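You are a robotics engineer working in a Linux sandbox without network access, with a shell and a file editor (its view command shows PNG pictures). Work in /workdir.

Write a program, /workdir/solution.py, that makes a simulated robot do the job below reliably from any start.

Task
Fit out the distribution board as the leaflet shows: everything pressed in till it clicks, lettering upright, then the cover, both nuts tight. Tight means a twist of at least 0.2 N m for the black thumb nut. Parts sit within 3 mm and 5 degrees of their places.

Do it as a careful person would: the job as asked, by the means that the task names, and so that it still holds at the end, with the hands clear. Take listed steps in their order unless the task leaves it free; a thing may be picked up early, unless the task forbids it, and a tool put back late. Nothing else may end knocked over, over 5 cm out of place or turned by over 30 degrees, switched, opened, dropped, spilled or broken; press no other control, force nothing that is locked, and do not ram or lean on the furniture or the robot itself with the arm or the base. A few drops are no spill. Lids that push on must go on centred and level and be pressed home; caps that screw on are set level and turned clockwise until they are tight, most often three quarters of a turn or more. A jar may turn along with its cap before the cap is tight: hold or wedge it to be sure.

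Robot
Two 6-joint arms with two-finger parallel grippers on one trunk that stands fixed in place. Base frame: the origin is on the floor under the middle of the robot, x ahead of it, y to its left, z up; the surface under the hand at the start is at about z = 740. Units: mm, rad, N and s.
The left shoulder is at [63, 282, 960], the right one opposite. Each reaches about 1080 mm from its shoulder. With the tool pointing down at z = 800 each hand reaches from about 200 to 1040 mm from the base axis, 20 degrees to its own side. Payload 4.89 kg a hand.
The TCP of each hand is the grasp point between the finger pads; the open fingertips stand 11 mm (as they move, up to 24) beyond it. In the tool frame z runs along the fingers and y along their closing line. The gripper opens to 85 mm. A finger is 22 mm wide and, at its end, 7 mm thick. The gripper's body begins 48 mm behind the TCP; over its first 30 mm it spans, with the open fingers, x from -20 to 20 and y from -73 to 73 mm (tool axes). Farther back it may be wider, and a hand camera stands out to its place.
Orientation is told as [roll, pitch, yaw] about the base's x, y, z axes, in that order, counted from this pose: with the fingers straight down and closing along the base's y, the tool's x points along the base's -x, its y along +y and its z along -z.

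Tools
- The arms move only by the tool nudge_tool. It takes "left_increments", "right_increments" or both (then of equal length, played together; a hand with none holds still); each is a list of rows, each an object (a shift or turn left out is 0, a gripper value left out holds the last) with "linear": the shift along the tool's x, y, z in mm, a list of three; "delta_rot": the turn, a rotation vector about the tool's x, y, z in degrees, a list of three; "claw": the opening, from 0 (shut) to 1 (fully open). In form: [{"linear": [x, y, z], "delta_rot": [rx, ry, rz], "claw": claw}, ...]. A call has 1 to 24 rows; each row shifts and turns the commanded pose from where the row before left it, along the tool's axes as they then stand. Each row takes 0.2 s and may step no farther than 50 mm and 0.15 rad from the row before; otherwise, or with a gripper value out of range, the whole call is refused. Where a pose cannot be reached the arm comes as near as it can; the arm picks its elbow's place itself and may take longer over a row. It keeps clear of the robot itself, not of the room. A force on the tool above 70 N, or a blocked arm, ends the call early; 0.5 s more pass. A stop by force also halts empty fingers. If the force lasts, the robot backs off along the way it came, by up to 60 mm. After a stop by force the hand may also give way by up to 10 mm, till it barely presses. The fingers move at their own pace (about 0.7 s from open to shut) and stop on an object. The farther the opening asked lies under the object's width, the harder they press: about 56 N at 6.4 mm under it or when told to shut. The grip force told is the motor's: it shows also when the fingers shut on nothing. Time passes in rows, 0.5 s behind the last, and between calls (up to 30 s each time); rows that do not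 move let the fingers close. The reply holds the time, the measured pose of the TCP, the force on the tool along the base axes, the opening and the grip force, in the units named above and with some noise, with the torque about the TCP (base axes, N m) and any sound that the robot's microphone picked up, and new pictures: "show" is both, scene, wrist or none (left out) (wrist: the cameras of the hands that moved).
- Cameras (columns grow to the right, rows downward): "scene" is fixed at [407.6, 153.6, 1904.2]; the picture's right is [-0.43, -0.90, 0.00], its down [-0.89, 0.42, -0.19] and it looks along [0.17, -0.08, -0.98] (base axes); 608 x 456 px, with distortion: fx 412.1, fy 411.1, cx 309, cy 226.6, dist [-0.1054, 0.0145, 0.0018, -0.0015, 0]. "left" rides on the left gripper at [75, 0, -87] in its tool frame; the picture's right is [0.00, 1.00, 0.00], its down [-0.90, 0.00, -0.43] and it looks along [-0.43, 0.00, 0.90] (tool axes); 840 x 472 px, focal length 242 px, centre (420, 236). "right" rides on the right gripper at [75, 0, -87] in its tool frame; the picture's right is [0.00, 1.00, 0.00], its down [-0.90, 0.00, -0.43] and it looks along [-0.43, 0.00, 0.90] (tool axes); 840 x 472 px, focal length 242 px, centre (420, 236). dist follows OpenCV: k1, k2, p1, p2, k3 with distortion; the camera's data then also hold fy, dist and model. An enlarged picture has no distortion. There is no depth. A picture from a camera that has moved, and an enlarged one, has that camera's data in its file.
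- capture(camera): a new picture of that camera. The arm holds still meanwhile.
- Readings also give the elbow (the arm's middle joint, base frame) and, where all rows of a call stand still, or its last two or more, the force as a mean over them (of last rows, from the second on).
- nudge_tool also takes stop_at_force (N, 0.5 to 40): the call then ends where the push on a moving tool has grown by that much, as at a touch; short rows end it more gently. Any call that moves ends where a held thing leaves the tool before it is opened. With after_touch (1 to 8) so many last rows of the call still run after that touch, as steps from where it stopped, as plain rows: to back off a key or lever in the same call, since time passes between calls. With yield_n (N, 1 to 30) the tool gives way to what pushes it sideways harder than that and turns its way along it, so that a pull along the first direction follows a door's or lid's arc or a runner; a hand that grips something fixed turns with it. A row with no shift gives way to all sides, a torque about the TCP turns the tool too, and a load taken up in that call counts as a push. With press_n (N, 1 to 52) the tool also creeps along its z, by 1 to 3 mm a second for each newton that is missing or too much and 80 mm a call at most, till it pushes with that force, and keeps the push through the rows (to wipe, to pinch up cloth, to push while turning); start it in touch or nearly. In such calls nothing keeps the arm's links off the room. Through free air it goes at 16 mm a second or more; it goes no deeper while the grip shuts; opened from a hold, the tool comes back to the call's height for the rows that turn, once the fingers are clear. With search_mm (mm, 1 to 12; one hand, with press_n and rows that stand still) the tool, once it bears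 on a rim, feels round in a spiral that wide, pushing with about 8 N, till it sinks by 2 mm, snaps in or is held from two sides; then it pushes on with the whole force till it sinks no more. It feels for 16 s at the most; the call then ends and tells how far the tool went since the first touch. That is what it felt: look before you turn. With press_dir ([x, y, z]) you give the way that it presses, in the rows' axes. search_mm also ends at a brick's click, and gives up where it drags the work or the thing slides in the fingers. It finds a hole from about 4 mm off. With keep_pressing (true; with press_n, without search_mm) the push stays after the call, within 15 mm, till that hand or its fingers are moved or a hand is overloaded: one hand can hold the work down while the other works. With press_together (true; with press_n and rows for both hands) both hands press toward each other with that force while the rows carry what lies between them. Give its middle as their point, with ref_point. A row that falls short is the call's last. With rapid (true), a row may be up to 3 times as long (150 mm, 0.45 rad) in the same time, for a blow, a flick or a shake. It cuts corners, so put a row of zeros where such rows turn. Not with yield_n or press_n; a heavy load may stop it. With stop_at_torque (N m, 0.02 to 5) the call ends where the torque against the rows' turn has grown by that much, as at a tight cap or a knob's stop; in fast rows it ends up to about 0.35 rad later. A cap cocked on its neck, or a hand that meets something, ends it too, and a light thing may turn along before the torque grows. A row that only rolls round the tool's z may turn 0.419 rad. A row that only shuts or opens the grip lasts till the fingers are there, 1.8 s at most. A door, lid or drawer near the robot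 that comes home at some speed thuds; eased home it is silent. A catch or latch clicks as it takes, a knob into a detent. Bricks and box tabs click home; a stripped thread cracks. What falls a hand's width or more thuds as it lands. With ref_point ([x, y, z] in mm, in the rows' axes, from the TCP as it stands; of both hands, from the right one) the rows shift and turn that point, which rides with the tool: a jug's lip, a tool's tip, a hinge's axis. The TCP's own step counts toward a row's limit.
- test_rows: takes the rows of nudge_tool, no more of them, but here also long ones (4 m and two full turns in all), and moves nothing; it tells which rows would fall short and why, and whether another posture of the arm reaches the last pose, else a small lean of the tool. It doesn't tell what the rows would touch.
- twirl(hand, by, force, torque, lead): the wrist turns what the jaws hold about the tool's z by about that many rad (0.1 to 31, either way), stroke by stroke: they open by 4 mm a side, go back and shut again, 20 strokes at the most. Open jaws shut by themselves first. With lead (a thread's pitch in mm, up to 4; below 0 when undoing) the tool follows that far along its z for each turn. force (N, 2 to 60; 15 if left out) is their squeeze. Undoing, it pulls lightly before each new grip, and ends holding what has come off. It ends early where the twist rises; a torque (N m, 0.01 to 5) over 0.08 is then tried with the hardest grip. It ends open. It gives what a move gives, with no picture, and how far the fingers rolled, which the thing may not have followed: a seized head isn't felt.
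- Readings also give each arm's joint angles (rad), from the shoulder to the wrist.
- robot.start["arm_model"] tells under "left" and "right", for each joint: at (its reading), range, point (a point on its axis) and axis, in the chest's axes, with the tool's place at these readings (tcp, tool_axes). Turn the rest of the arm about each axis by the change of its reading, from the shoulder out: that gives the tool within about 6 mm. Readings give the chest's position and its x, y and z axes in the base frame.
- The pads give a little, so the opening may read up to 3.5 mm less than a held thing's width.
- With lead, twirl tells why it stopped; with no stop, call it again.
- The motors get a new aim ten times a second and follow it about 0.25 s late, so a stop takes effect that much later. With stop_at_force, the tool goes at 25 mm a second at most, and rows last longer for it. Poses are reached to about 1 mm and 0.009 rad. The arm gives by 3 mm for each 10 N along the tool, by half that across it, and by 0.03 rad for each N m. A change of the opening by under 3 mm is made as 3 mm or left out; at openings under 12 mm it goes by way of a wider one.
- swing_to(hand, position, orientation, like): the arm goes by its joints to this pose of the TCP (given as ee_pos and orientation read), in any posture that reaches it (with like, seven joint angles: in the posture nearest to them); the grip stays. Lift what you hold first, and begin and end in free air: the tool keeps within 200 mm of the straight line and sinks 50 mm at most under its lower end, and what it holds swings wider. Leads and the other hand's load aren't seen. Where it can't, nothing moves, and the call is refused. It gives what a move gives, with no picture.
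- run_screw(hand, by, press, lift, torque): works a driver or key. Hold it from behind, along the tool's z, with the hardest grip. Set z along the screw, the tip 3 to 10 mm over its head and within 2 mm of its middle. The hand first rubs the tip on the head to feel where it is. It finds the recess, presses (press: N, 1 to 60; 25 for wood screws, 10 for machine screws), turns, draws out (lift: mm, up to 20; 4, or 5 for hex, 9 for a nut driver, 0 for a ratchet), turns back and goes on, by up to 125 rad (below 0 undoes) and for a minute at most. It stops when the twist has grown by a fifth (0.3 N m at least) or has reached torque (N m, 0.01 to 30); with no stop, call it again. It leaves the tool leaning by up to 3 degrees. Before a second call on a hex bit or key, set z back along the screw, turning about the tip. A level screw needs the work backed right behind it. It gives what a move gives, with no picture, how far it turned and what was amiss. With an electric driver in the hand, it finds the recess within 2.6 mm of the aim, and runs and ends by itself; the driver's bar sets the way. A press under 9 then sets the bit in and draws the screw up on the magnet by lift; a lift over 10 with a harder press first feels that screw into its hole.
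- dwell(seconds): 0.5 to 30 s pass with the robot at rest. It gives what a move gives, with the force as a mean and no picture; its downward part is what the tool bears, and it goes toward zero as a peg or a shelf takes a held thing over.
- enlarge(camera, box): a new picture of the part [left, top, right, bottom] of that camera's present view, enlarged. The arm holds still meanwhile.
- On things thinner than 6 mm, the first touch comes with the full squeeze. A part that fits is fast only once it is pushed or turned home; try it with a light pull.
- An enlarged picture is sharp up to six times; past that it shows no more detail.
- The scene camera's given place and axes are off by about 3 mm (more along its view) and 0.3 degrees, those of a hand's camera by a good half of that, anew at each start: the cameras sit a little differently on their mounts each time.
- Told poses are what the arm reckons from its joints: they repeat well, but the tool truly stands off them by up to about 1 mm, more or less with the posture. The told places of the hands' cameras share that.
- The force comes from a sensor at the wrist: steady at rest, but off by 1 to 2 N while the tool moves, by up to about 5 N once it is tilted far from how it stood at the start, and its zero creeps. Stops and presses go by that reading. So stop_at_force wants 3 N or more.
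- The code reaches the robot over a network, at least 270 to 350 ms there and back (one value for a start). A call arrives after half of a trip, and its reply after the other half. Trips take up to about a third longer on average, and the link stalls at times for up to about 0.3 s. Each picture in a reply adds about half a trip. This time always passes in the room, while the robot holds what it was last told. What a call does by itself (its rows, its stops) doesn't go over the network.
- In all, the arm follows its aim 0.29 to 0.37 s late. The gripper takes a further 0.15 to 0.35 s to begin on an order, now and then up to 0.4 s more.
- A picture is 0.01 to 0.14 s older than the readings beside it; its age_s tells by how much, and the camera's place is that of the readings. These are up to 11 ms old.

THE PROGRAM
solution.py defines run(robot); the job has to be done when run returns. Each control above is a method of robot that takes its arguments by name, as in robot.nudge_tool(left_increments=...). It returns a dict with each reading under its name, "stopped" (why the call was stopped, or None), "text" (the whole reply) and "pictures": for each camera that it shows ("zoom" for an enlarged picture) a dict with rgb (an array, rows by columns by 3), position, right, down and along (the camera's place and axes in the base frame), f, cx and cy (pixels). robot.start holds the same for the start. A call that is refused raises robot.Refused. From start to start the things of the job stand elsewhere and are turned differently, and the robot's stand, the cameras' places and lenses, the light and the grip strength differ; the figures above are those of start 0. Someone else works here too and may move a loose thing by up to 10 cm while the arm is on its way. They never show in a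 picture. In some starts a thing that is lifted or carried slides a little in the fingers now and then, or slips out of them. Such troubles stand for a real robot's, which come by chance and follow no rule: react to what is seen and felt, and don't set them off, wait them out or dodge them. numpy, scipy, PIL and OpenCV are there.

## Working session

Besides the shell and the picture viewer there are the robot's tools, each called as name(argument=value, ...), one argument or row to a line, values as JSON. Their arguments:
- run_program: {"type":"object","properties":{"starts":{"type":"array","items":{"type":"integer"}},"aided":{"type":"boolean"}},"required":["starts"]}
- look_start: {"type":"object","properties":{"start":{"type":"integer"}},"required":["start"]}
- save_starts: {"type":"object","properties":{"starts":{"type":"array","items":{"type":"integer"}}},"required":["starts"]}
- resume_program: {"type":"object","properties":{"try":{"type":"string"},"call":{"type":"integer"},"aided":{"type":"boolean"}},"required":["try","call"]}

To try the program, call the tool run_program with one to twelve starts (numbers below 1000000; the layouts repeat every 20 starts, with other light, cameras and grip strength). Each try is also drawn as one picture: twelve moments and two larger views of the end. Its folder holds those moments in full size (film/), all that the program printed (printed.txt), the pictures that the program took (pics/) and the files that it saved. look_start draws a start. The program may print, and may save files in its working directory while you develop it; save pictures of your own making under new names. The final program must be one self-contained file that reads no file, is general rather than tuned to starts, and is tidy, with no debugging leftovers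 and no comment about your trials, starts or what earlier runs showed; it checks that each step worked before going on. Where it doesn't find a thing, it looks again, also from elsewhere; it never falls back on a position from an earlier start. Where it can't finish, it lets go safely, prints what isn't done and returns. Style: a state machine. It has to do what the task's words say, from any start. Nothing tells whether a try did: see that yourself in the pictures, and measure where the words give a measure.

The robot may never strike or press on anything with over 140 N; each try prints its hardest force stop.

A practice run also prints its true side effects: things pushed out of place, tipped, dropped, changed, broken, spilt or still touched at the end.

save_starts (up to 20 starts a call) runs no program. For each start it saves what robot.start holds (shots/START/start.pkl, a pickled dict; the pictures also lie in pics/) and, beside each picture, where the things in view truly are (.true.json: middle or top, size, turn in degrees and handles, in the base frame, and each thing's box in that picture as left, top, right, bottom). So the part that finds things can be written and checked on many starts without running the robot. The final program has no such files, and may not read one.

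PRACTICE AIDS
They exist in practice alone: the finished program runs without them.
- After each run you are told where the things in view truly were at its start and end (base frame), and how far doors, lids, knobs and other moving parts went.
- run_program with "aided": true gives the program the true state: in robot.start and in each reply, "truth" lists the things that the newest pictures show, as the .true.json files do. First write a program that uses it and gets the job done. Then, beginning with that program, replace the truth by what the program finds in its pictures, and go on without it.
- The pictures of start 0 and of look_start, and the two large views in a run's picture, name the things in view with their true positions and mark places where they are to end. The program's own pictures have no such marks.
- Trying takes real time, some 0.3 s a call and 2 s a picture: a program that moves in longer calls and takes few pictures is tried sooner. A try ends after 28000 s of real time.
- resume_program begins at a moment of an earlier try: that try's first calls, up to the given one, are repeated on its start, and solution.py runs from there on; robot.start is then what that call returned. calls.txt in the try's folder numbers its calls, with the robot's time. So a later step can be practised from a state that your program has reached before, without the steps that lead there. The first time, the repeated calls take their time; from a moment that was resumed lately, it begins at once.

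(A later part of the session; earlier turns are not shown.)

run_program(
  starts=[0],
)

```text
start 0: the program ran to its end; ended at 1474 s after 808 calls; force stops 0; side effects: none; picture: runs/009_start0/film.png
truly, at the start (base frame, mm): board cover middle [597.0, -326.0, 773.0], turned 31.0 degrees; neutral bar middle [871.0, 434.0, 748.0], turned 87.0 degrees; earth bar middle [832.0, 291.0, 748.0], turned 97.0 degrees; main switch middle [744.0, 237.0, 758.0], turned 101.0 degrees; surge base middle [689.0, 441.0, 749.0], turned -146.0 degrees; surge cartridge middle [439.0, 302.0, 749.0], turned 78.0 degrees; earth leakage trip middle [947.0, 352.0, 758.0], turned -63.0 degrees; green breaker middle [590.0, 315.0, 777.0], turned -77.0 degrees; red breaker middle [572.0, 186.0, 777.0], turned -85.0 degrees; blue breaker middle [500.0, 229.0, 777.0], turned -87.0 degrees; yellow breaker middle [612.0, 255.0, 777.0], turned -69.0 degrees; comb busbar middle [915.0, -333.0, 750.0], turned 46.0 degrees; black thumb nut middle [806.0, -369.0, 748.0], turned -50.0 degrees; black thumb nut middle [837.0, -305.0, 748.0], turned -104.0 degrees; board leaflet middle [950.0, -29.0, 873.0], turned -96.0 degrees
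truly, at the end (base frame, mm): board cover middle [597.0, -326.0, 773.0], turned 31.0 degrees; neutral bar middle [773.0, 55.0, 767.0], turned -90.0 degrees; earth bar middle [773.0, -35.0, 766.0], turned -90.0 degrees; main switch middle [705.0, 73.0, 791.0], turned -90.0 degrees; surge base middle [705.0, 46.0, 777.0], turned -90.0 degrees; surge cartridge middle [737.0, 179.0, 762.0], turned -52.0 degrees; earth leakage trip middle [947.0, 352.0, 758.0], turned -63.0 degrees; green breaker middle [577.0, 362.0, 749.0], turned 63.0 degrees; red breaker middle [572.0, 186.0, 777.0], turned -85.0 degrees; blue breaker middle [500.0, 229.0, 777.0], turned -87.0 degrees; yellow breaker middle [601.0, 284.0, 749.0], turned 62.0 degrees; comb busbar middle [915.0, -333.0, 750.0], turned 46.0 degrees; black thumb nut middle [806.0, -369.0, 748.0], turned -50.0 degrees; black thumb nut middle [837.0, -305.0, 748.0], turned -104.0 degrees; clear shroud middle [425.0, 780.0, 752.0], turned -90.0 degrees; grey clamp middle [565.0, 780.0, 750.0], turned 0.0 degrees
   height [ 0.1  -0.26 14.48] rot [ 0.08 -0.1   0.1 ] F [ 0.3 -2.8  0.8]
   fit see_load pic782 r33 q 0.88 n 194 moved [-0.19  0.11  0.04] rot [-0.02  0.02  0.14] sd [0.04 0.11 0.17]
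   fit see_seat pic782 r177 q 0.84 n 522 moved [0.08 0.2  0.03] rot [-0.   -0.04 -0.  ] sd [0.04 0.03 0.09]
== insert [surge cartridge] t=1426 call=782 real=1125
   fit see_load pic785 r33 q 0.88 n 156 moved [ 0.16 -0.3   0.03] rot [-0.05  0.01 -0.09] sd [0.05 0.15 0.18]
   fit see_seat pic785 r177 q 0.77 n 441 moved [-0.1  -0.21  0.1 ] rot [-0.01  0.04  0.02] sd [0.04 0.03 0.08]
   > left [705.5  42.5 844. ] F [-0.5 -1.6  1.1] M [0.06 0.02 0.02] w 44.8 ['stopped in row 6 (left hand): touch']
   height [-0.3   0.38 20.13] rot [0.14 0.16 0.08] F [-0.5 -1.6  1.1]
   height [-0.3   0.38 20.13] rot [0.14 0.16 0.08] F [-0.5 -1.6  1.1]
   fit see_load pic790 r33 q 0.88 n 195 moved [-0.26  0.04 -0.09] rot [ 0.02 -0.14  0.  ] sd [0.05 0.11 0.17]
   fit see_seat pic790 r177 q 0.82 n 513 moved [-0.14  0.02 -0.22] rot [ 0.01 -0.   -0.01] sd [0.04 0.04 0.1 ]
== insert [surge cartridge] t=1439 call=790 real=1138
   fit see_load pic793 r33 q 0.84 n 155 moved [ 0.16  0.2  -0.1 ] rot [ 0.05  0.15 -0.03] sd [0.05 0.14 0.18]
   fit see_seat pic793 r177 q 0.76 n 435 moved [ 0.09 -0.06  0.05] rot [ 0. -0.  0.] sd [0.04 0.03 0.09]
   > left [705.   42.2 837.9] F [-0.5 -1.2  1.1] M [-0.08  0.02  0.1 ] w 44.8 ['stopped in row 9 (left hand): touch']
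   height [ 0.05  0.08 14.01] rot [ 0.09  0.06 -0.28] F [-0.5 -1.2  1.1]
   height [ 0.05  0.08 14.01] rot [ 0.09  0.06 -0.28] F [-0.5 -1.2  1.1]
== put_aside [surge cartridge] t=1455 call=800 real=1153
== set_down [surge cartridge] t=1455 call=800 real=1153
   > left [749.8 234.4 894.2] F [-0.2  0.3 -0.3] M [-0.05 -0.05  0.03] w 0.0 ['heard: thud', 'stopped in row 9 (left hand): the held thing left the tool; the commanded pose is now the measured one']
!! EXC Dropped  ['set_down:1787', 'travel:1565', 'go:1071', 'follow:1064', 'send:1057', '_note2:1974', 'note:1053']
== after_drop [surge cartridge] t=1458 call=801 real=1156
== choose [surge cartridge] t=1460 call=802 real=1157
== seek [surge cartridge] t=1460 call=802 real=1157
    [] LOST []
== choose [surge cartridge] t=1468 call=807 real=1164
== finish [surge cartridge] t=1468 call=807 real=1164
Not done, because the surge cartridge could not be fitted. Still to fit: surge cartridge, earth leakage trip, green breaker, red breaker, blue breaker, yellow breaker, comb busbar, cover, thumb nut, thumb nut.
```

View /workdir/runs/009_start0/film.png

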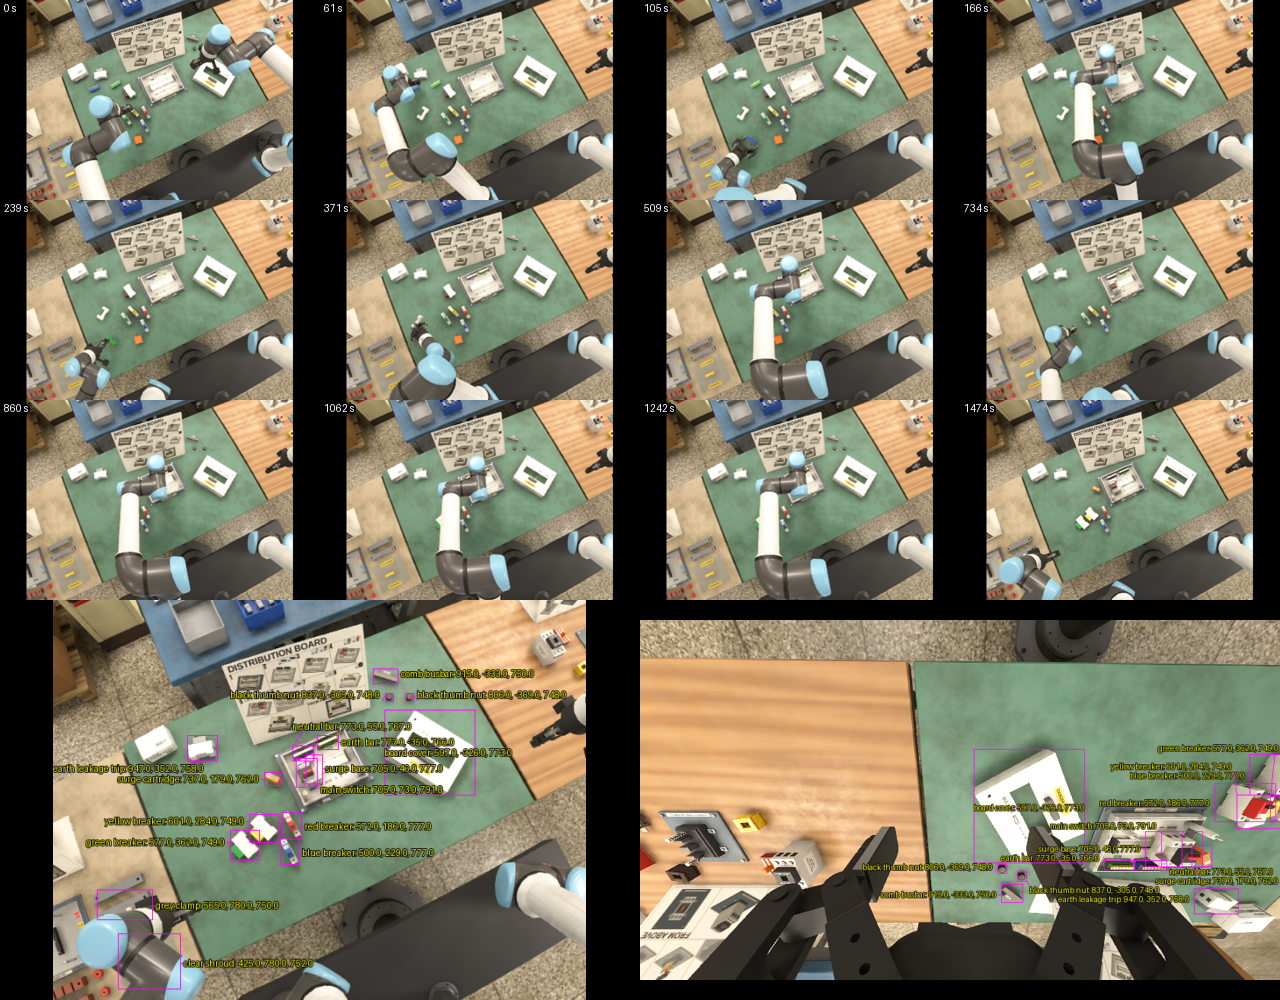

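```bash
cd /workdir && ls runs/009_start0 | head -20; wc runs/009_start0/printed.txt; head -190 runs/009_start0/printed.txt | cut -c1-260
```

```text
calls.txt
film
film.png
fit0003.jpg
fit0013.jpg
fit0023.jpg
fit0027.jpg
fit0035.jpg
fit0045.jpg
fit0053.jpg
fit0062.jpg
fit0068.jpg
fit0081.jpg
fit0084.jpg
fit0099.jpg
fit0101.jpg
fit0108.jpg
fit0118.jpg
fit0129.jpg
fit0138.jpg
  679 10669 58552 runs/009_start0/printed.txt
== survey [] t=0 call=0 real=0
   fit calibrate pic3 r54 q 0.88 n 215 moved [-0.79  1.   -0.61] rot [-0.04 -0.11  0.06] sd [0.04 0.04 0.05]
   fit calibrate pic13 r54 q 0.88 n 215 moved [ 1.03  1.18 -1.21] rot [-0.06 -0.07  0.04] sd [0.04 0.03 0.04]
    [('leaflet', [950.0, -29.0, 872.0], np.float64(1.0)), ('cover', [597.0, -325.0, 774.0], np.float64(1.0)), ('carton', [1016.0, 490.0, 764.0], np.float64(1.0)), ('neutral bar', [872.0, 435.0, 748.0], np.float64(0.0)), ('earth bar', [833.0, 291.0, 748.0], np.
== read_leaflet [] t=33 call=22 real=39
   fit read_leaflet pic23 r263 q 0.85 n 332 moved [ 1.34 -2.22  1.66] rot [ 0.01 -0.71 -1.14] sd [0.19 0.15 0.13]
    ['green breaker', 'red breaker', 'blue breaker', 'yellow breaker']
== choose [] t=33 call=24 real=49
== plan [neutral bar] t=33 call=24 real=49
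   move neutral bar at [872. 435. 748.] left w70/84 tilt 0>0 twist 0 cost 16.3 tip [ 0.  -5.   9.4] to [511. 449.]
== approach [neutral bar] t=33 call=24 real=50
   fit refind pic27 r38 q 0.98 n 169 moved [-0.75  0.5  -0.99] rot [-0.01  0.    0.01] sd [0.16 0.09 0.38]
== grasp [neutral bar] t=57 call=27 real=56
   gripped 70.0 55.4 [-0.5  0.7  0.1]
== set_down [neutral bar] t=71 call=33 real=65
   fit see_load pic35 r38 q 0.93 n 142 moved [-1.6   0.85 -1.26] rot [1.49 0.15 0.1 ] sd [0.22 0.15 0.27]
   > left [504.5 457.9 760. ] F [-0.3  0.5  0.5] M [-0.01 -0.09  0.04] w 70.0 ['stopped in row 6 (left hand): touch']
== choose [neutral bar] t=87 call=41 real=78
== plan [neutral bar] t=87 call=41 real=78
   move neutral bar at [505. 460. 748.] left w70/84 tilt 40>50 twist 0 cost 9.3 tip [-0.   1.7 10.8] to [505. 460.]
== approach [neutral bar] t=87 call=41 real=79
   fit refind pic45 r38 q 0.81 n 201 moved [1.94 0.4  1.9 ] rot [ 0.31 -0.12 -0.06] sd [0.21 0.34 0.21]
== grasp [neutral bar] t=97 call=45 real=85
   gripped 70.0 55.6 [-1.6 -0.5  2.1]
== set_down [neutral bar] t=111 call=51 real=94
   fit see_load pic53 r38 q 0.76 n 230 moved [-0.23 -1.12 -6.72] rot [1.92 0.11 0.08] sd [0.13 0.2  0.53]
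   > left [518.5 467.6 762. ] F [ 0.2  2.  -0.2] M [-0.2   0.1   0.18] w 70.0 ['stopped in row 18 (left hand): touch']
== choose [neutral bar] t=128 call=59 real=108
== plan [neutral bar] t=128 call=59 real=108
   move neutral bar at [504. 460. 747.] left w70/84 tilt 0>0 twist 0.0 cost 2.5 tip [ 0.  -0.   9.2] to seat
== approach [neutral bar] t=128 call=59 real=109
   fit refind pic62 r38 q 0.42 n 203 moved [-0.53  1.48  0.12] rot [-0.04  0.04 -6.16] sd [0.22 0.26 0.63]
== choose [neutral bar] t=134 call=62 real=113
== seek [neutral bar] t=134 call=62 real=113
    [] LOST []
== choose [neutral bar] t=139 call=66 real=118
== plan [neutral bar] t=139 call=66 real=118
   move neutral bar at [506. 461. 752.] left w70/84 tilt 0>0 twist 0.0 cost 2.3 tip [ 0.  -0.   7.3] to seat
== approach [neutral bar] t=139 call=66 real=119
   fit refind pic68 r38 q 0.66 n 204 moved [ 0.36  0.24 -0.42] rot [0.53 0.07 0.11] sd [0.18 0.15 0.49]
== grasp [neutral bar] t=144 call=68 real=122
   gripped 70.0 54.3 [-1.3  0.2  0.8]
== bring [neutral bar] t=161 call=77 real=133
   fit see_load pic81 r38 q 0.81 n 180 moved [ 0.31  0.37 -2.38] rot [-7.8   0.05  0.02] sd [0.22 0.14 0.3 ]
   fit see_seat pic81 r177 q 0.85 n 248 moved [ 0.73 -0.74  0.31] rot [0.02 0.1  0.09] sd [0.09 0.16 0.24]
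== insert [neutral bar] t=168 call=81 real=139
   fit see_load pic84 r38 q 0.77 n 180 moved [-0.28  0.97 -0.55] rot [ 1.07  0.01 -0.06] sd [0.38 0.26 0.4 ]
   fit see_seat pic84 r177 q 0.85 n 149 moved [-0.06 -0.05  0.02] rot [0.01 0.04 0.03] sd [0.13 0.21 0.27]
   > left [768.3  54.6 780.8] F [0.7 0.1 2. ] M [ 0.05 -0.02  0.01] w 70.0 ['stopped in row 8 (left hand): touch']
   height [0.07 0.26 2.02] rot [-0.08 -0.13 -0.05] F [0.7 0.1 2. ]
== press [neutral bar] t=181 call=90 real=150
== verify [neutral bar] t=195 call=94 real=163
   fit verify pic99 r177 q 0.80 n 260 moved [-0.02  0.23  0.09] rot [-0.07  0.01  0.01] sd [0.09 0.15 0.28]
   fit verify pic99 r38 q 0.67 n 157 moved [ 0.21 -1.07  2.81] rot [-3.09 -0.04  0.04] sd [0.19 0.06 0.28]
VERIFY 0.6746987951807228 157 [ 0.21 -1.07  2.81] rot [-3.09 -0.04  0.04] clicks 0
== choose [neutral bar] t=201 call=99 real=168
== plan [earth bar] t=201 call=99 real=168
   move earth bar at [833. 291. 748.] left w70/84 tilt 0>0 twist 0 cost 16.3 tip [ 0.  -5.   9.4] to [511. 449.]
== approach [earth bar] t=201 call=99 real=169
   fit refind pic101 r38 q 0.97 n 169 moved [-0.26  0.53 -0.49] rot [ 0.    0.24 -0.01] sd [0.17 0.09 0.38]
== grasp [earth bar] t=205 call=101 real=172
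   gripped 70.0 54.9 [-0.4  0.5  0.5]
== set_down [earth bar] t=218 call=106 real=180
   fit see_load pic108 r38 q 0.93 n 146 moved [-1.26  0.58 -1.49] rot [1.29 0.17 0.12] sd [0.24 0.16 0.27]
   > left [504.3 458.5 761.7] F [-0.6  0.7  0.5] M [-0.11 -0.1   0.  ] w 70.0 ['stopped in row 7 (left hand): touch']
== choose [earth bar] t=234 call=114 real=193
== plan [earth bar] t=234 call=114 real=193
   move earth bar at [505. 460. 748.] left w70/84 tilt 40>50 twist 0 cost 9.3 tip [-0.   1.7 10.8] to [505. 460.]
== approach [earth bar] t=234 call=114 real=194
   fit refind pic118 r38 q 0.84 n 201 moved [2.01 0.38 1.88] rot [ 0.15 -0.21 -0.12] sd [0.21 0.34 0.21]
== grasp [earth bar] t=244 call=118 real=199
   gripped 70.0 55.3 [-1.7  0.1  2.7]
== set_down [earth bar] t=261 call=127 real=210
   fit see_load pic129 r38 q 0.65 n 230 moved [-0.49 -1.32 -6.64] rot [0.96 0.02 0.06] sd [0.15 0.21 0.57]
   > left [519.7 467.3 762.6] F [-0.1  1.5 -0.5] M [-0.16  0.07  0.17] w 70.0 ['stopped in row 17 (left hand): touch']
== choose [earth bar] t=279 call=135 real=223
== plan [earth bar] t=279 call=135 real=223
   move earth bar at [505. 460. 747.] left w70/84 tilt 0>0 twist 0.0 cost 2.6 tip [ 0.  -0.   7.6] to seat
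== approach [earth bar] t=279 call=135 real=224
   fit refind pic138 r38 q 0.41 n 204 moved [ 0.11 -3.87  0.  ] rot [-0.05 -0.05  2.72] sd [0.22 0.22 0.61]
== choose [earth bar] t=284 call=138 real=227
== seek [earth bar] t=284 call=138 real=227
    [] LOST []
== choose [earth bar] t=290 call=142 real=232
== plan [earth bar] t=290 call=142 real=232
   move earth bar at [507. 460. 752.] left w70/84 tilt 0>0 twist 0.0 cost 2.3 tip [ 0.  -0.   7.3] to seat
== approach [earth bar] t=290 call=142 real=232
   fit refind pic144 r38 q 0.69 n 204 moved [ 0.   -0.28 -0.15] rot [ 0.11  0.09 -0.06] sd [0.17 0.15 0.48]
== grasp [earth bar] t=295 call=144 real=235
   gripped 70.0 54.9 [-2.2 -0.8  8. ]
== bring [earth bar] t=307 call=149 real=243
   fit see_load pic153 r38 q 0.81 n 170 moved [-0.03  0.26 -1.8 ] rot [-7.31  0.14  0.2 ] sd [0.24 0.17 0.32]
   fit see_seat pic153 r177 q 0.79 n 273 moved [-0.11 -0.1   0.13] rot [0.03 0.01 0.01] sd [0.09 0.16 0.24]
== insert [earth bar] t=314 call=153 real=249
   fit see_load pic156 r38 q 0.77 n 181 moved [-0.44  0.96 -1.2 ] rot [ 1.64  0.1  -0.06] sd [0.29 0.16 0.31]
   fit see_seat pic156 r177 q 0.81 n 172 moved [-0.01 -0.28 -0.2 ] rot [-0.02 -0.04 -0.04] sd [0.14 0.21 0.26]
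   > left [770.5 -35.8 781. ] F [-0.5  2.2  1.7] M [ 0.07 -0.13  0.03] w 70.0 ['stopped in row 11 (left hand): touch']
   height [0.1  1.23 1.19] rot [ 0.04 -0.    0.21] F [-0.5  2.2  1.7]
== press [earth bar] t=328 call=162 real=261
   > left [772.  -34.8 775.7] F [-2.5  6.2 34.1] M [0.26 0.07 0.01] w 70.0 ['heard: snap']
== verify [earth bar] t=336 call=164 real=268
   fit verify pic169 r177 q 0.73 n 282 moved [-0.2   0.36  0.15] rot [-0.07  0.01 -0.  ] sd [0.09 0.16 0.25]
   fit verify pic169 r38 q 0.62 n 157 moved [-0.   -0.97  1.58] rot [-3.24  0.04  0.08] sd [0.19 0.07 0.3 ]
VERIFY 0.6195307545973366 157 [-0.   -0.97  1.58] rot [-3.24  0.04  0.08] clicks 1
== choose [earth bar] t=343 call=169 real=272
== identify [surge base] t=343 call=169 real=272
   fit refind pic171 r47 q 0.99 n 234 moved [ 0.78 -0.77 -0.53] rot [ 0.04  0.11 -0.06] sd [0.17 0.24 0.35]
   mark True
   mark None
== plan [surge base] t=348 call=171 real=275
   move surge base at [689. 441. 750.] left w18/32 tilt 40>50 twist 0 cost 6.5 tip [ -0.8 -31.8  31.9] to [645. 480.]
== approach [surge base] t=348 call=171 real=276
   fit refind pic173 r47 q 0.99 n 210 moved [0.51 0.62 0.37] rot [-0.09  0.04  0.09] sd [0.1  0.14 0.32]
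== grasp [surge base] t=352 call=173 real=279
   gripped 18.4 55.7 [ 0.   1.  -0.5]
== set_down [surge base] t=367 call=180 real=288
   fit see_load pic182 r47 q 0.87 n 136 moved [-0.34  0.38 -0.51] rot [-0.16  0.38 -0.1 ] sd [0.21 0.08 0.07]
   > left [613.7 499.5 788.3] F [-4.2 -1.4  1.8] M [ 0.19 -0.38 -0.07] w 18.4 ['stopped in row 9 (left hand): touch']
== choose [surge base] t=383 call=188 real=300
== plan [surge base] t=383 call=188 real=300
   move surge base at [645. 480. 762.] left w18/32 tilt 0>0 twist 0.0 cost 0.7 tip [ 0. -0.  8.] to seat
== approach [surge base] t=383 call=188 real=300
   fit refind pic191 r47 q 0.92 n 152 moved [-0.   -0.83  0.42] rot [0.01 0.05 0.17] sd [0.11 0.13 0.42]
== grasp [surge base] t=389 call=191 real=304
   gripped 17.6 55.8 [-1.  -0.4  0.5]
== bring [surge base] t=408 call=201 real=315
   fit see_load pic205 r47 q 0.94 n 168 moved [ 0.32 -0.14 -0.18] rot [ 0.22 -0.19 -0.3 ] sd [0.11 0.06 0.29]
   fit see_seat pic205 r177 q 0.82 n 272 moved [-0.19  0.38  0.16] rot [0.07 0.06 0.03] sd [0.05 0.12 0.08]
== insert [surge base] t=414 call=205 real=321
   fit see_load pic208 r47 q 0.97 n 168 moved [0.02 0.29 0.15] rot [-0.05  0.04 -0.02] sd [0.11 0.06 0.28]
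   fit see_seat pic208 r177 q 0.83 n 215 moved [ 0.15  0.18 -0.12] rot [-0.04  0.03  0.01] sd [0.05 0.14 0.1 ]
   > left [705.3  45.6 789. ] F [-0.3 -0.8  1.9] M [ 0.13 -0.07  0.04] w 17.6 ['stopped in row 10 (left hand): touch']
   height [ 0.14 -0.13  1.6 ] rot [-0.2   0.12  0.28] F [-0.3 -0.8  1.9]
== press [surge base] t=428 call=214 real=331
   > left [705.   46.  787.6] F [-4.4  1.   3.4] M [ 0.05 -0.23  0.01] w 17.6 ['heard: snap', 'stopped in row 22 (left hand): touch']
== verify [surge base] t=435 call=216 real=337
   fit verify pic220 r177 q 0.82 n 310 moved [-0.09  0.01  0.44] rot [-0.01 -0.08 -0.  ] sd [0.06 0.1  0.15]
   fit verify pic220 r47 q 0.95 n 146 moved [ 0.02 -0.17  0.52] rot [-0.01 -0.04  0.18] sd [0.1  0.06 0.26]
VERIFY 0.948944860449285 146 [ 0.02 -0.17  0.52] rot [-0.01 -0.04  0.18] clicks 1
== choose [surge base] t=440 call=220 real=341
== plan [main switch] t=440 call=220 real=341
   move main switch at [746. 237. 758.] left w45/59 tilt 40>50 twist 0 cost 4.3 tip [-5.8  0.  54.1] to [565. 480.]
== approach [main switch] t=440 call=220 real=341
   fit refind pic222 r57 q 0.94 n 334 moved [ 0.35 -1.21  0.35] rot [ 0.33 -0.37 -0.16] sd [0.07 0.27 0.13]
== grasp [main switch] t=445 call=222 real=345
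   gripped 45.2 54.5 [-1.5 -0.1  2.4]
== set_down [main switch] t=464 call=231 real=357
   fit see_load pic235 r57 q 0.96 n 97 moved [-0.3  -0.36 -0.99] rot [0.53 0.2  0.04] sd [0.22 0.17 0.27]
   > left [575.4 483.6 809.9] F [ 0.   1.1 -0.1] M [-0.03  0.11  0.18] w 45.2 ['stopped in row 9 (left hand): touch']
== choose [main switch] t=483 call=241 real=372
== plan [main switch] t=483 call=241 real=372
   move main switch at [565. 480. 776.] left w45/59 tilt 0>0 twist 0.0 cost 0.3 tip [ 0.   0.  45.5] to seat
== approach [main switch] t=483 call=241 real=373
   fit refind pic244 r57 q 0.97 n 340 moved [0.12 0.82 0.33] rot [0.2  0.   0.02] sd [0.11 0.07 0.3 ]
== grasp [main switch] t=488 call=244 real=376
   gripped 44.8 54.1 [-0.6 -0.7  1.1]
== bring [main switch] t=503 call=250 real=384
   fit see_load pic254 r57 q 0.93 n 258 moved [-0.96  0.23 -0.26] rot [0.11 0.2  0.07] sd [0.04 0.07 0.11]
   fit see_seat pic254 r177 q 0.79 n 400 moved [-0.72 -0.19 -0.01] rot [-0.03 -0.18 -0.02] sd [0.07 0.04 0.13]
== insert [main switch] t=509 call=254 real=391
   fit see_load pic257 r57 q 0.95 n 267 moved [ 0.14 -0.49 -0.46] rot [-0.    0.13 -0.03] sd [0.04 0.07 0.12]
   fit see_seat pic257 r177 q 0.74 n 354 moved [-0.1  -0.12 -0.11] rot [-0.05 -0.02 -0.02] sd [0.07 0.04 0.12]
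   > left [705.5  72.6 824.7] F [ 0.  -0.4  0.7] M [0.11 0.09 0.05] w 44.8 ['stopped in row 8 (left hand): touch']
   height [ 0.04 -0.01  1.26] rot [-0.17 -0.07 -0.06] F [ 0.  -0.4  0.7]
== press [main switch] t=525 call=263 real=404
   > left [704.9  72.3 823.2] F [-2.4  0.7 -0.3] M [ 0.12 -0.16 -0.02] w 44.8 ['heard: snap', 'stopped in row 22 (left hand): touch']
== verify [main switch] t=532 call=265 real=409
   fit verify pic269 r177 q 0.75 n 400 moved [0.23 0.22 0.31] rot [ 0.03 -0.02  0.02] sd [0.06 0.03 0.12]
   fit verify pic269 r57 q 0.96 n 314 moved [-0.02  0.03 -0.01] rot [ 0.11  0.09 -0.01] sd [0.04 0.07 0.17]
VERIFY 0.9605221267112384 314 [-0.02  0.03 -0.01] rot [ 0.11  0.09 -0.01] clicks 1
== choose [main switch] t=537 call=269 real=413
== identify [surge cartridge] t=537 call=269 real=413
   fit refind pic271 r33 q 0.92 n 192 moved [0.86 0.14 0.57] rot [-0.04 -0.15 -0.07] sd [0.07 0.28 0.44]
   mark True
   mark False
   mark None
   mark None
   mark None
   mark None
   mark None
   mark None
== plan [surge cartridge] t=542 call=271 real=417
   move surge cartridge at [440. 302. 749.] left w45/59 tilt 0>0 twist 0 cost 12.9 tip [-6.5  0.  22. ] to [524. 434.]
== approach [surge cartridge] t=542 call=271 real=419
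   fit refind pic273 r33 q 0.90 n 155 moved [-0.01  0.65 -0.3 ] rot [ 0.07  0.07 -0.02] sd [0.1  0.16 0.39]
== grasp [surge cartridge] t=550 call=273 real=423
   gripped 44.8 55.0 [-0.3  0.1  1.4]
== set_down [surge cartridge] t=566 call=280 real=432
   fit see_load pic282 r33 q 0.87 n 136 moved [-3.1   0.51  1.37] rot [-0.29  2.84 -0.08] sd [0.13 0.08 0.18]
   > left [544.9 440.5 765.5] F [-0.4  0.1  0.5] M [ 0.   -0.09  0.04] w 44.8 ['stopped in row 10 (left hand): touch']
```

```bash
cd /workdir && sed -n 190,330p runs/009_start0/printed.txt | cut -c1-220
```

```text
   > left [544.9 440.5 765.5] F [-0.4  0.1  0.5] M [ 0.   -0.09  0.04] w 44.8 ['stopped in row 10 (left hand): touch']
== choose [surge cartridge] t=583 call=288 real=444
== plan [surge cartridge] t=583 call=288 real=444
   move surge cartridge at [546. 440. 749.] left w45/59 tilt 50>40 twist 0 cost 7.6 tip [ 1.4  0.  14.3] to [545. 440.]
== approach [surge cartridge] t=583 call=288 real=445
   fit refind pic291 r33 q 0.86 n 207 moved [ 0.44 -0.38 -1.12] rot [0.14 0.32 0.01] sd [0.17 0.08 0.41]
== grasp [surge cartridge] t=588 call=291 real=448
   gripped 44.8 54.7 [ 0.6  1.5 -0.8]
== set_down [surge cartridge] t=607 call=301 real=459
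   fit see_load pic303 r33 q 0.93 n 89 moved [-2.27  0.93 -1.25] rot [ 0.15 -2.    0.02] sd [0.37 0.5  0.25]
   > left [531.7 428.1 770.3] F [-2.8 -1.2  1.5] M [ 0.11 -0.31 -0.07] w 44.8 ['stopped in row 9 (left hand): touch']
== choose [surge cartridge] t=623 call=309 real=471
== plan [surge cartridge] t=623 call=309 real=471
   move surge cartridge at [545. 440. 762.] left w45/59 tilt 0>0 twist 0.0 cost 2.5 tip [ 3.   0.  23.4] to seat
== approach [surge cartridge] t=623 call=309 real=471
   fit refind pic312 r33 q 1.00 n 207 moved [ 1.68 -0.68  0.78] rot [-0.26  0.26 -0.09] sd [0.12 0.13 0.41]
== grasp [surge cartridge] t=628 call=312 real=475
   gripped 44.8 54.5 [-0.2 -1.1  0.6]
== bring [surge cartridge] t=646 call=321 real=485
   fit see_load pic325 r33 q 0.78 n 176 moved [ 0.99  0.62 -0.77] rot [ 0.18 -0.72  0.35] sd [0.06 0.22 0.3 ]
   fit see_seat pic325 r177 q 0.80 n 430 moved [0.34 0.57 0.4 ] rot [-0.12  0.1  -0.01] sd [0.06 0.08 0.11]
== insert [surge cartridge] t=653 call=325 real=491
   fit see_load pic328 r33 q 0.82 n 175 moved [-0.82  0.4   0.3 ] rot [0.03 1.58 0.02] sd [0.05 0.17 0.23]
   fit see_seat pic328 r177 q 0.76 n 349 moved [-0.11  0.12 -0.09] rot [-0.    0.03  0.04] sd [0.06 0.09 0.09]
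   > left [705.4  43.7 842.6] F [-0.2 -0.9 -0.2] M [0.14 0.08 0.02] w 44.8 ['stopped in row 7 (left hand): touch']
   height [-0.02  0.55 19.31] rot [0.09 0.13 0.04] F [-0.2 -0.9 -0.2]
   height [-0.02  0.55 19.31] rot [0.09 0.13 0.04] F [-0.2 -0.9 -0.2]
   fit see_load pic336 r33 q 0.79 n 175 moved [ 0.36 -0.2   0.04] rot [ 0.   -0.13 -0.03] sd [0.06 0.17 0.25]
   fit see_seat pic336 r177 q 0.79 n 468 moved [0.18 0.04 0.09] rot [-0.   -0.03 -0.03] sd [0.06 0.08 0.11]
== insert [surge cartridge] t=669 call=336 real=506
   fit see_load pic339 r33 q 0.78 n 175 moved [-0.38 -0.06  0.21] rot [-0.02  0.13 -0.01] sd [0.05 0.17 0.25]
   fit see_seat pic339 r177 q 0.76 n 341 moved [-0.03 -0.12 -0.17] rot [-0.02  0.04  0.02] sd [0.06 0.09 0.09]
   > left [705.3  43.  843.5] F [ 0.  -0.2 -0.1] M [0.04 0.03 0.02] w 44.8 ['stopped in row 7 (left hand): touch']
   height [ 0.17  0.1  20.55] rot [-0.08  0.52  0.01] F [ 0.  -0.2 -0.1]
   height [ 0.17  0.1  20.55] rot [-0.08  0.52  0.01] F [ 0.  -0.2 -0.1]
   fit see_load pic347 r33 q 0.79 n 175 moved [ 0.38  0.09 -0.03] rot [ 0.01 -0.13 -0.05] sd [0.05 0.17 0.24]
   fit see_seat pic347 r177 q 0.80 n 471 moved [-0.01  0.18  0.18] rot [ 0.03 -0.04 -0.04] sd [0.06 0.07 0.11]
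== insert [surge cartridge] t=685 call=347 real=520
   fit see_load pic350 r33 q 0.82 n 176 moved [-0.32 -0.08 -0.13] rot [-0.04  0.15 -0.02] sd [0.05 0.16 0.24]
   fit see_seat pic350 r177 q 0.77 n 341 moved [-0.18 -0.13 -0.13] rot [-0.01  0.03  0.02] sd [0.06 0.09 0.09]
   > left [704.7  43.8 837.2] F [-0.2 -0.1  0.1] M [-0.01 -0.01  0.04] w 44.8 ['stopped in row 10 (left hand): touch']
   height [-0.08 -0.21 14.03] rot [ 0.28  0.22 -0.03] F [-0.2 -0.1  0.1]
   height [-0.08 -0.21 14.03] rot [ 0.28  0.22 -0.03] F [-0.2 -0.1  0.1]
== put_aside [surge cartridge] t=697 call=353 real=530
== set_down [surge cartridge] t=697 call=353 real=530
   fit see_load pic356 r33 q 0.81 n 178 moved [-0.29 -0.34 -2.5 ] rot [-0.36  0.26  0.04] sd [0.15 0.06 0.23]
   > left [542.3 440.8 789.4] F [-0.2 -0.6  1.5] M [ 0.13 -0.01  0.03] w 44.8 ['stopped in row 8 (left hand): touch']
== choose [surge cartridge] t=713 call=362 real=542
== plan [surge cartridge] t=713 call=362 real=542
   move surge cartridge at [545. 441. 762.] left w45/59 tilt 0>0 twist 0.0 cost 2.4 tip [ 3.   0.  23.4] to seat
== approach [surge cartridge] t=713 call=362 real=542
   fit refind pic365 r33 q 0.98 n 207 moved [ 0.53 -0.46  0.67] rot [-0.3   0.37 -0.07] sd [0.15 0.08 0.39]
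== grasp [surge cartridge] t=717 call=365 real=545
   gripped 44.8 55.3 [-0.3 -0.9  0.6]
== bring [surge cartridge] t=736 call=375 real=556
   fit see_load pic379 r33 q 0.81 n 177 moved [ 0.78  0.49 -2.38] rot [-0.4  -4.5   0.29] sd [0.06 0.19 0.26]
   fit see_seat pic379 r177 q 0.79 n 432 moved [-0.01 -0.1   0.04] rot [-0.01  0.04  0.  ] sd [0.06 0.08 0.11]
== insert [surge cartridge] t=742 call=379 real=561
   fit see_load pic382 r33 q 0.82 n 174 moved [-1.72  0.41  1.05] rot [ 0.33  4.46 -0.26] sd [0.07 0.18 0.21]
   fit see_seat pic382 r177 q 0.76 n 351 moved [ 0.12  0.19 -0.01] rot [ 0.02 -0.    0.01] sd [0.06 0.1  0.08]
   > left [704.8  42.6 836.9] F [ 0.  -0.9 -0.6] M [ 0.06 -0.02  0.03] w 44.8 ['stopped in row 11 (left hand): touch']
   height [-0.3  -0.01 12.44] rot [0.12 0.23 0.07] F [ 0.  -0.9 -0.6]
   height [-0.3  -0.01 12.44] rot [0.12 0.23 0.07] F [ 0.  -0.9 -0.6]
   fit see_load pic390 r33 q 0.82 n 175 moved [0.86 0.   1.23] rot [0.16 0.76 0.01] sd [0.06 0.17 0.24]
   fit see_seat pic390 r177 q 0.81 n 477 moved [-0.15  0.08 -0.04] rot [-0.   -0.03 -0.  ] sd [0.06 0.08 0.11]
== insert [surge cartridge] t=758 call=390 real=576
   fit see_load pic393 r33 q 0.83 n 175 moved [-0.61  0.1  -1.37] rot [-0.06 -0.81 -0.01] sd [0.07 0.16 0.22]
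   fit see_seat pic393 r177 q 0.76 n 344 moved [ 0.21 -0.06 -0.  ] rot [-0.01  0.02 -0.  ] sd [0.06 0.09 0.09]
   > left [705.   42.1 837.4] F [ 0.5 -1.   0.5] M [ 0.12 -0.03  0.04] w 44.8 ['stopped in row 11 (left hand): touch']
   height [ 0.52  0.08 12.85] rot [ 0.01  0.02 -0.04] F [ 0.5 -1.   0.5]
   height [ 0.52  0.08 12.85] rot [ 0.01  0.02 -0.04] F [ 0.5 -1.   0.5]
   fit see_load pic400 r33 q 0.79 n 176 moved [ 0.09 -0.17  0.19] rot [-0.02 -0.08  0.15] sd [0.06 0.16 0.22]
   fit see_seat pic400 r177 q 0.81 n 476 moved [-0.11 -0.32  0.1 ] rot [-0.01 -0.02  0.02] sd [0.06 0.08 0.11]
== insert [surge cartridge] t=774 call=400 real=589
   fit see_load pic403 r33 q 0.78 n 175 moved [ 0.63 -0.01  1.08] rot [ 0.04  0.9  -0.2 ] sd [0.05 0.17 0.23]
   fit see_seat pic403 r177 q 0.75 n 344 moved [ 0.35  0.19 -0.24] rot [-0.01 -0.   -0.01] sd [0.06 0.09 0.09]
   > left [705.5  43.3 836.8] F [ 0.2 -0.5  0.3] M [ 0.02 -0.03  0.05] w 44.8 ['stopped in row 10 (left hand): touch']
   height [ 0.57  0.25 13.62] rot [-0.3  -0.06 -0.1 ] F [ 0.2 -0.5  0.3]
   height [ 0.57  0.25 13.62] rot [-0.3  -0.06 -0.1 ] F [ 0.2 -0.5  0.3]
== put_aside [surge cartridge] t=791 call=410 real=602
== set_down [surge cartridge] t=791 call=410 real=602
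   fit see_load pic413 r33 q 0.79 n 177 moved [-0.3  -0.45  0.25] rot [-0.14  0.17 -0.09] sd [0.15 0.06 0.23]
   > left [543.7 439.7 786.9] F [0.1 0.1 1.8] M [ 0.02 -0.01  0.03] w 44.8 ['stopped in row 8 (left hand): touch']
== choose [surge cartridge] t=808 call=419 real=614
== plan [surge cartridge] t=808 call=419 real=614
   move surge cartridge at [546. 440. 762.] left w45/59 tilt 0>0 twist 0.0 cost 2.4 tip [ 3.   0.  23.4] to seat
== approach [surge cartridge] t=808 call=419 real=615
   fit refind pic422 r33 q 1.00 n 207 moved [ 0.04 -0.15  0.68] rot [-0.34  0.34 -0.14] sd [0.15 0.08 0.39]
== grasp [surge cartridge] t=811 call=422 real=618
   gripped 44.8 54.8 [-0.2 -1.8  0.6]
== bring [surge cartridge] t=827 call=429 real=626
   fit see_load pic433 r33 q 0.27 n 177 moved [ 1.25  0.54 -3.52] rot [-0.31 -3.66  0.1 ] sd [0.09 0.28 0.66]
   fit see_load pic433 r33 q 0.43 n 96 moved [ 0.65 -0.02  0.34] rot [ 0.02 -2.    0.14] sd [0.55 1.75 2.27]
   fit see_load pic433 r33 q 0.21 n 93 moved [ 5.58 -0.36  1.97] rot [-0.09 -5.92  0.01] sd [0.33 1.09 2.42]
   fit see_load pic433 r33 q 0.30 n 120 moved [ 6.7   0.54 -1.25] rot [ 0.05 -5.12  0.05] sd [0.25 0.77 1.75]
   fit see_load pic433 r33 q 0.27 n 101 moved [ 1.43  0.43 -1.37] rot [ 0.12 -0.71  0.04] sd [0.27 1.13 1.72]
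   fit see_load pic433 r33 q 0.39 n 89 moved [ 1.92 -0.17 -3.56] rot [0.   0.15 0.02] sd [0.41 1.19 1.93]
   fit see_load pic433 r33 q 0.44 n 91 moved [-2.47 -0.07 -0.28] rot [0.04 3.67 0.01] sd [0.4  1.7  2.24]
   fit see_load pic433 r33 q 0.14 n 133 moved [ 5.75 -0.45  1.57] rot [-0.06 -7.08  0.02] sd [0.27 0.86 1.87]
   fit see_load pic433 r33 q 0.28 n 126 moved [6.76 0.5  1.99] rot [ 0.08 -6.97  0.05] sd [0.26 0.8  1.63]
   fit see_load pic433 r33 q 0.30 n 176 moved [ 5.05  0.35 -3.83] rot [-0.15 -7.15  0.04] sd [0.26 0.75 1.22]
   fit see_load pic433 r33 q 0.31 n 161 moved [-1.76  0.22 -3.22] rot [-0.05  4.65  0.04] sd [0.28 0.79 1.28]
   fit see_load pic433 r33 q 0.38 n 103 moved [ 0.48  0.41 -2.75] rot [-0.21  1.79  0.17] sd [0.28 1.69 1.58]
   fit see_load pic433 r33 q 0.40 n 168 moved [13.54  0.63 -0.46] rot [  0.21 -14.46   0.01] sd [0.14 0.52 1.08]
   fit see_load pic433 r33 q 0.44 n 181 moved [ 8.9   0.44 -1.57] rot [  0.17 -10.27   0.1 ] sd [0.17 0.55 0.9 ]
   fit see_load pic433 r33 q 0.38 n 171 moved [ 3.89  0.28 -0.52] rot [ 0.12 -3.49  0.05] sd [0.21 0.65 1.04]
   fit see_load pic433 r33 q 0.30 n 176 moved [-1.2   0.21  0.4 ] rot [0.02 2.97 0.02] sd [0.26 0.78 1.28]
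   fit see_load pic433 r33 q 0.45 n 130 moved [ 1.11  0.48 -0.07] rot [-0.19  1.19  0.18] sd [0.27 1.58 1.31]
   fit see_load pic433 r33 q 0.85 n 184 moved [12.41  0.67  1.81] rot [ -0.08 -11.86   0.23] sd [0.13 0.39 0.59]
   fit see_load pic433 r33 q 0.85 n 183 moved [6.14 0.66 0.33] rot [-0.07 -0.01  0.21] sd [0.13 0.39 0.6 ]
   fit see_load pic433 r33 q 0.39 n 184 moved [2.36 0.5  2.32] rot [0.1  0.68 0.07] sd [0.17 0.59 0.95]
   fit see_load pic433 r33 q 0.34 n 175 moved [-1.82  0.29  3.6 ] rot [0.22 5.72 0.09] sd [0.23 0.75 1.19]
   fit see_load pic433 r33 q 0.16 n 73 moved [ 0.13 -0.21 -0.49] rot [0.15 0.38 0.05] sd [0.39 2.21 2.52]
   fit see_load pic433 r33 q 0.20 n 115 moved [5.17 0.41 0.34] rot [ 0.12 -3.85 -0.03] sd [0.29 0.99 2.34]
   fit see_load pic433 r33 q 0.24 n 130 moved [ 0.69  0.55 -1.63] rot [ 0.09 -1.94  0.1 ] sd [0.25 0.76 1.64]
   fit see_load pic433 r33 q 0.39 n 109 moved [ 2.11 -0.25 -1.7 ] rot [-0.05 -3.3   0.01] sd [0.38 1.13 1.82]
   fit see_load pic433 r33 q 0.40 n 110 moved [-4.95 -0.2  -1.24] rot [-0.01  8.08 -0.  ] sd [0.38 1.11 1.8 ]
   fit see_load pic433 r33 q 0.23 n 124 moved [ 0.25 -0.1  -0.63] rot [0.06 0.67 0.04] sd [0.35 2.04 1.86]
   fit see_load pic433 r33 q 0.24 n 155 moved [ 5.4   0.39 -1.13] rot [ 0.39 -3.9   0.03] sd [0.22 0.8  1.73]
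   fit see_load pic433 r33 q 0.42 n 153 moved [ 5.43 -0.39 -1.62] rot [-0.16 -6.96  0.09] sd [0.26 0.92 1.49]
   fit see_load pic433 r33 q 0.35 n 152 moved [-0.37 -0.21 -0.98] rot [-0.05 -0.65  0.05] sd [0.31 1.02 1.62]
   fit see_load pic433 r33 q 0.32 n 154 moved [-5.37 -0.14  0.98] rot [-0.09  6.17  0.02] sd [0.29 0.81 1.31]
   fit see_load pic433 r33 q 0.47 n 91 moved [ 0.51  0.2  -1.26] rot [-0.1   0.65  0.16] sd [0.32 1.95 1.88]
   fit see_load pic433 r33 q 0.84 n 183 moved [ 7.92  0.64 -4.58] rot [ -0.01 -11.56   0.2 ] sd [0.13 0.4  0.62]
   fit see_load pic433 r33 q 0.84 n 183 moved [ 0.43  0.64 -4.96] rot [0.   0.3  0.17] sd [0.13 0.4  0.62]
   fit see_load pic433 r33 q 0.57 n 181 moved [-5.13  0.58 -2.  ] rot [0.1  6.12 0.03] sd [0.14 0.48 0.78]
   fit see_load pic433 r33 q 0.38 n 184 moved [-5.74  0.3  -1.77] rot [-0.26  4.56  0.02] sd [0.19 0.56 0.9 ]
   fit see_load pic433 r33 q 0.47 n 139 moved [-0.99  0.53 -1.81] rot [-0.19 -3.27  0.19] sd [0.27 1.39 1.14]
   fit see_load pic433 r33 q 0.83 n 183 moved [6.61 0.66 0.88] rot [ -0.04 -11.74   0.22] sd [0.13 0.39 0.61]
   fit see_load pic433 r33 q 0.85 n 183 moved [0.27 0.66 0.63] rot [-0.04  0.1   0.2 ] sd [0.13 0.39 0.6 ]
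   fit see_load pic433 r33 q 0.77 n 184 moved [-2.96  0.46 -0.14] rot [-0.34  4.67  0.08] sd [0.15 0.44 0.61]
   fit see_load pic433 r33 q 0.74 n 184 moved [-7.57  0.4   0.89] rot [-0.33 12.63  0.13] sd [0.16 0.48 0.67]
   fit see_load pic433 r33 q 0.17 n 147 moved [ 1.44  0.12 -0.59] rot [-0.02 -3.4   0.04] sd [0.33 1.08 1.51]
   fit see_load pic433 r33 q 0.30 n 196 moved [-0.06  0.37 -0.98] rot [ 0.05  1.81 -0.06] sd [0.2  0.52 1.07]
   fit see_load pic433 r33 q 0.40 n 195 moved [ 0.89  0.34 -2.22] rot [-0.21  1.7   0.03] sd [0.19 0.43 0.73]
   fit see_load pic433 r33 q 0.34 n 148 moved [-3.93 -0.51 -0.05] rot [0.2  1.14 0.08] sd [0.26 0.74 1.19]
   fit see_load pic433 r33 q 0.24 n 167 moved [-1.72  0.23  3.19] rot [0.01 4.58 0.01] sd [0.3  0.78 1.33]
   fit see_load pic433 r33 q 0.41 n 101 moved [ 0.48 -0.09 -1.1 ] rot [ 0.08 -0.18  0.07] sd [0.32 1.67 1.33]
   fit see_load pic433 r33 q 0.66 n 185 moved [ 4.65 -0.25 -5.06] rot [-0.12 -7.69  0.17] sd [0.18 0.51 0.76]
   fit see_load pic433 r33 q 0.69 n 183 moved [-2.96 -0.29 -5.  ] rot [-0.11  3.93  0.09] sd [0.18 0.53 0.78]
   fit see_load pic433 r33 q 0.70 n 183 moved [-4.77 -0.02 -3.71] rot [0.07 7.94 0.07] sd [0.21 0.49 0.72]
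```

```bash
cd /workdir && cat > dev/mont.py <<'EOF'
import sys,cv2,numpy as np,glob
# usage: mont.py out run cols id...
out,run,cols=sys.argv[1],sys.argv[2],int(sys.argv[3])
d=glob.glob(f'/workdir/runs/{run}*')[0]
ims=[]
for i in sys.argv[4:]:
    if i.startswith('p'): f=sorted(glob.glob(f'{d}/pics/{int(i[1:]):03d}_*.png'))[0]
    elif i.startswith('f'): f=sorted(glob.glob(f'{d}/film/*'))[int(i[1:])]
    else: f=f'{d}/fit{int(i):04d}.jpg'
    im=cv2.imread(f); w=min(1680//cols,im.shape[1]*2); im=cv2.resize(im,(w,int(w*472/840)),interpolation=cv2.INTER_AREA)
    cv2.putText(im,i,(5,20),0,0.7,(0,255,255),2); ims.append(im)
while len(ims)%cols: ims.append(ims[0]*0)
cv2.imwrite(f'/workdir/pics/{out}.jpg',np.vstack([np.hstack(ims[i:i+cols]) for i in range(0,len(ims),cols)]),[1,90])
EOF
python3 dev/mont.py m1 009 2 45 53 68 81 84 99; ls runs/009_start0/pics | head; ls runs/009_start0/film; head -30 runs/009_start0/calls.txt | cut -c1-200
```

```text
000_left.json
000_left.png
000_right.json
000_right.png
000_scene.json
000_scene.png
003_zoom.json
003_zoom.png
005_zoom.json
005_zoom.png
00_0s.png
01_61s.png
02_105s.png
03_166s.png
04_239s.png
05_371s.png
06_509s.png
07_734s.png
08_860s.png
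09_1062s.png
10_1242s.png
11_1474s.png
1 2.9 s nudge_tool
2 4.8 s nudge_tool
3 5.1 s enlarge
4 5.7 s enlarge
5 8.4 s nudge_tool
6 8.7 s enlarge
7 11.2 s nudge_tool
8 11.6 s enlarge
9 14.3 s nudge_tool
10 14.6 s enlarge
11 16.6 s nudge_tool
12 19.7 s nudge_tool
13 20.0 s enlarge
14 20.5 s enlarge
15 23.3 s nudge_tool
16 23.6 s enlarge
17 26.1 s nudge_tool
18 26.4 s enlarge
19 29.2 s nudge_tool
20 29.5 s enlarge
21 32.8 s nudge_tool
22 33.1 s enlarge
23 47.7 s enlarge
24 48.2 s enlarge
25 53.5 s nudge_tool
26 57.3 s nudge_tool
27 57.6 s enlarge
28 61.0 s nudge_tool
29 62.1 s nudge_tool
30 65.5 s nudge_tool
```

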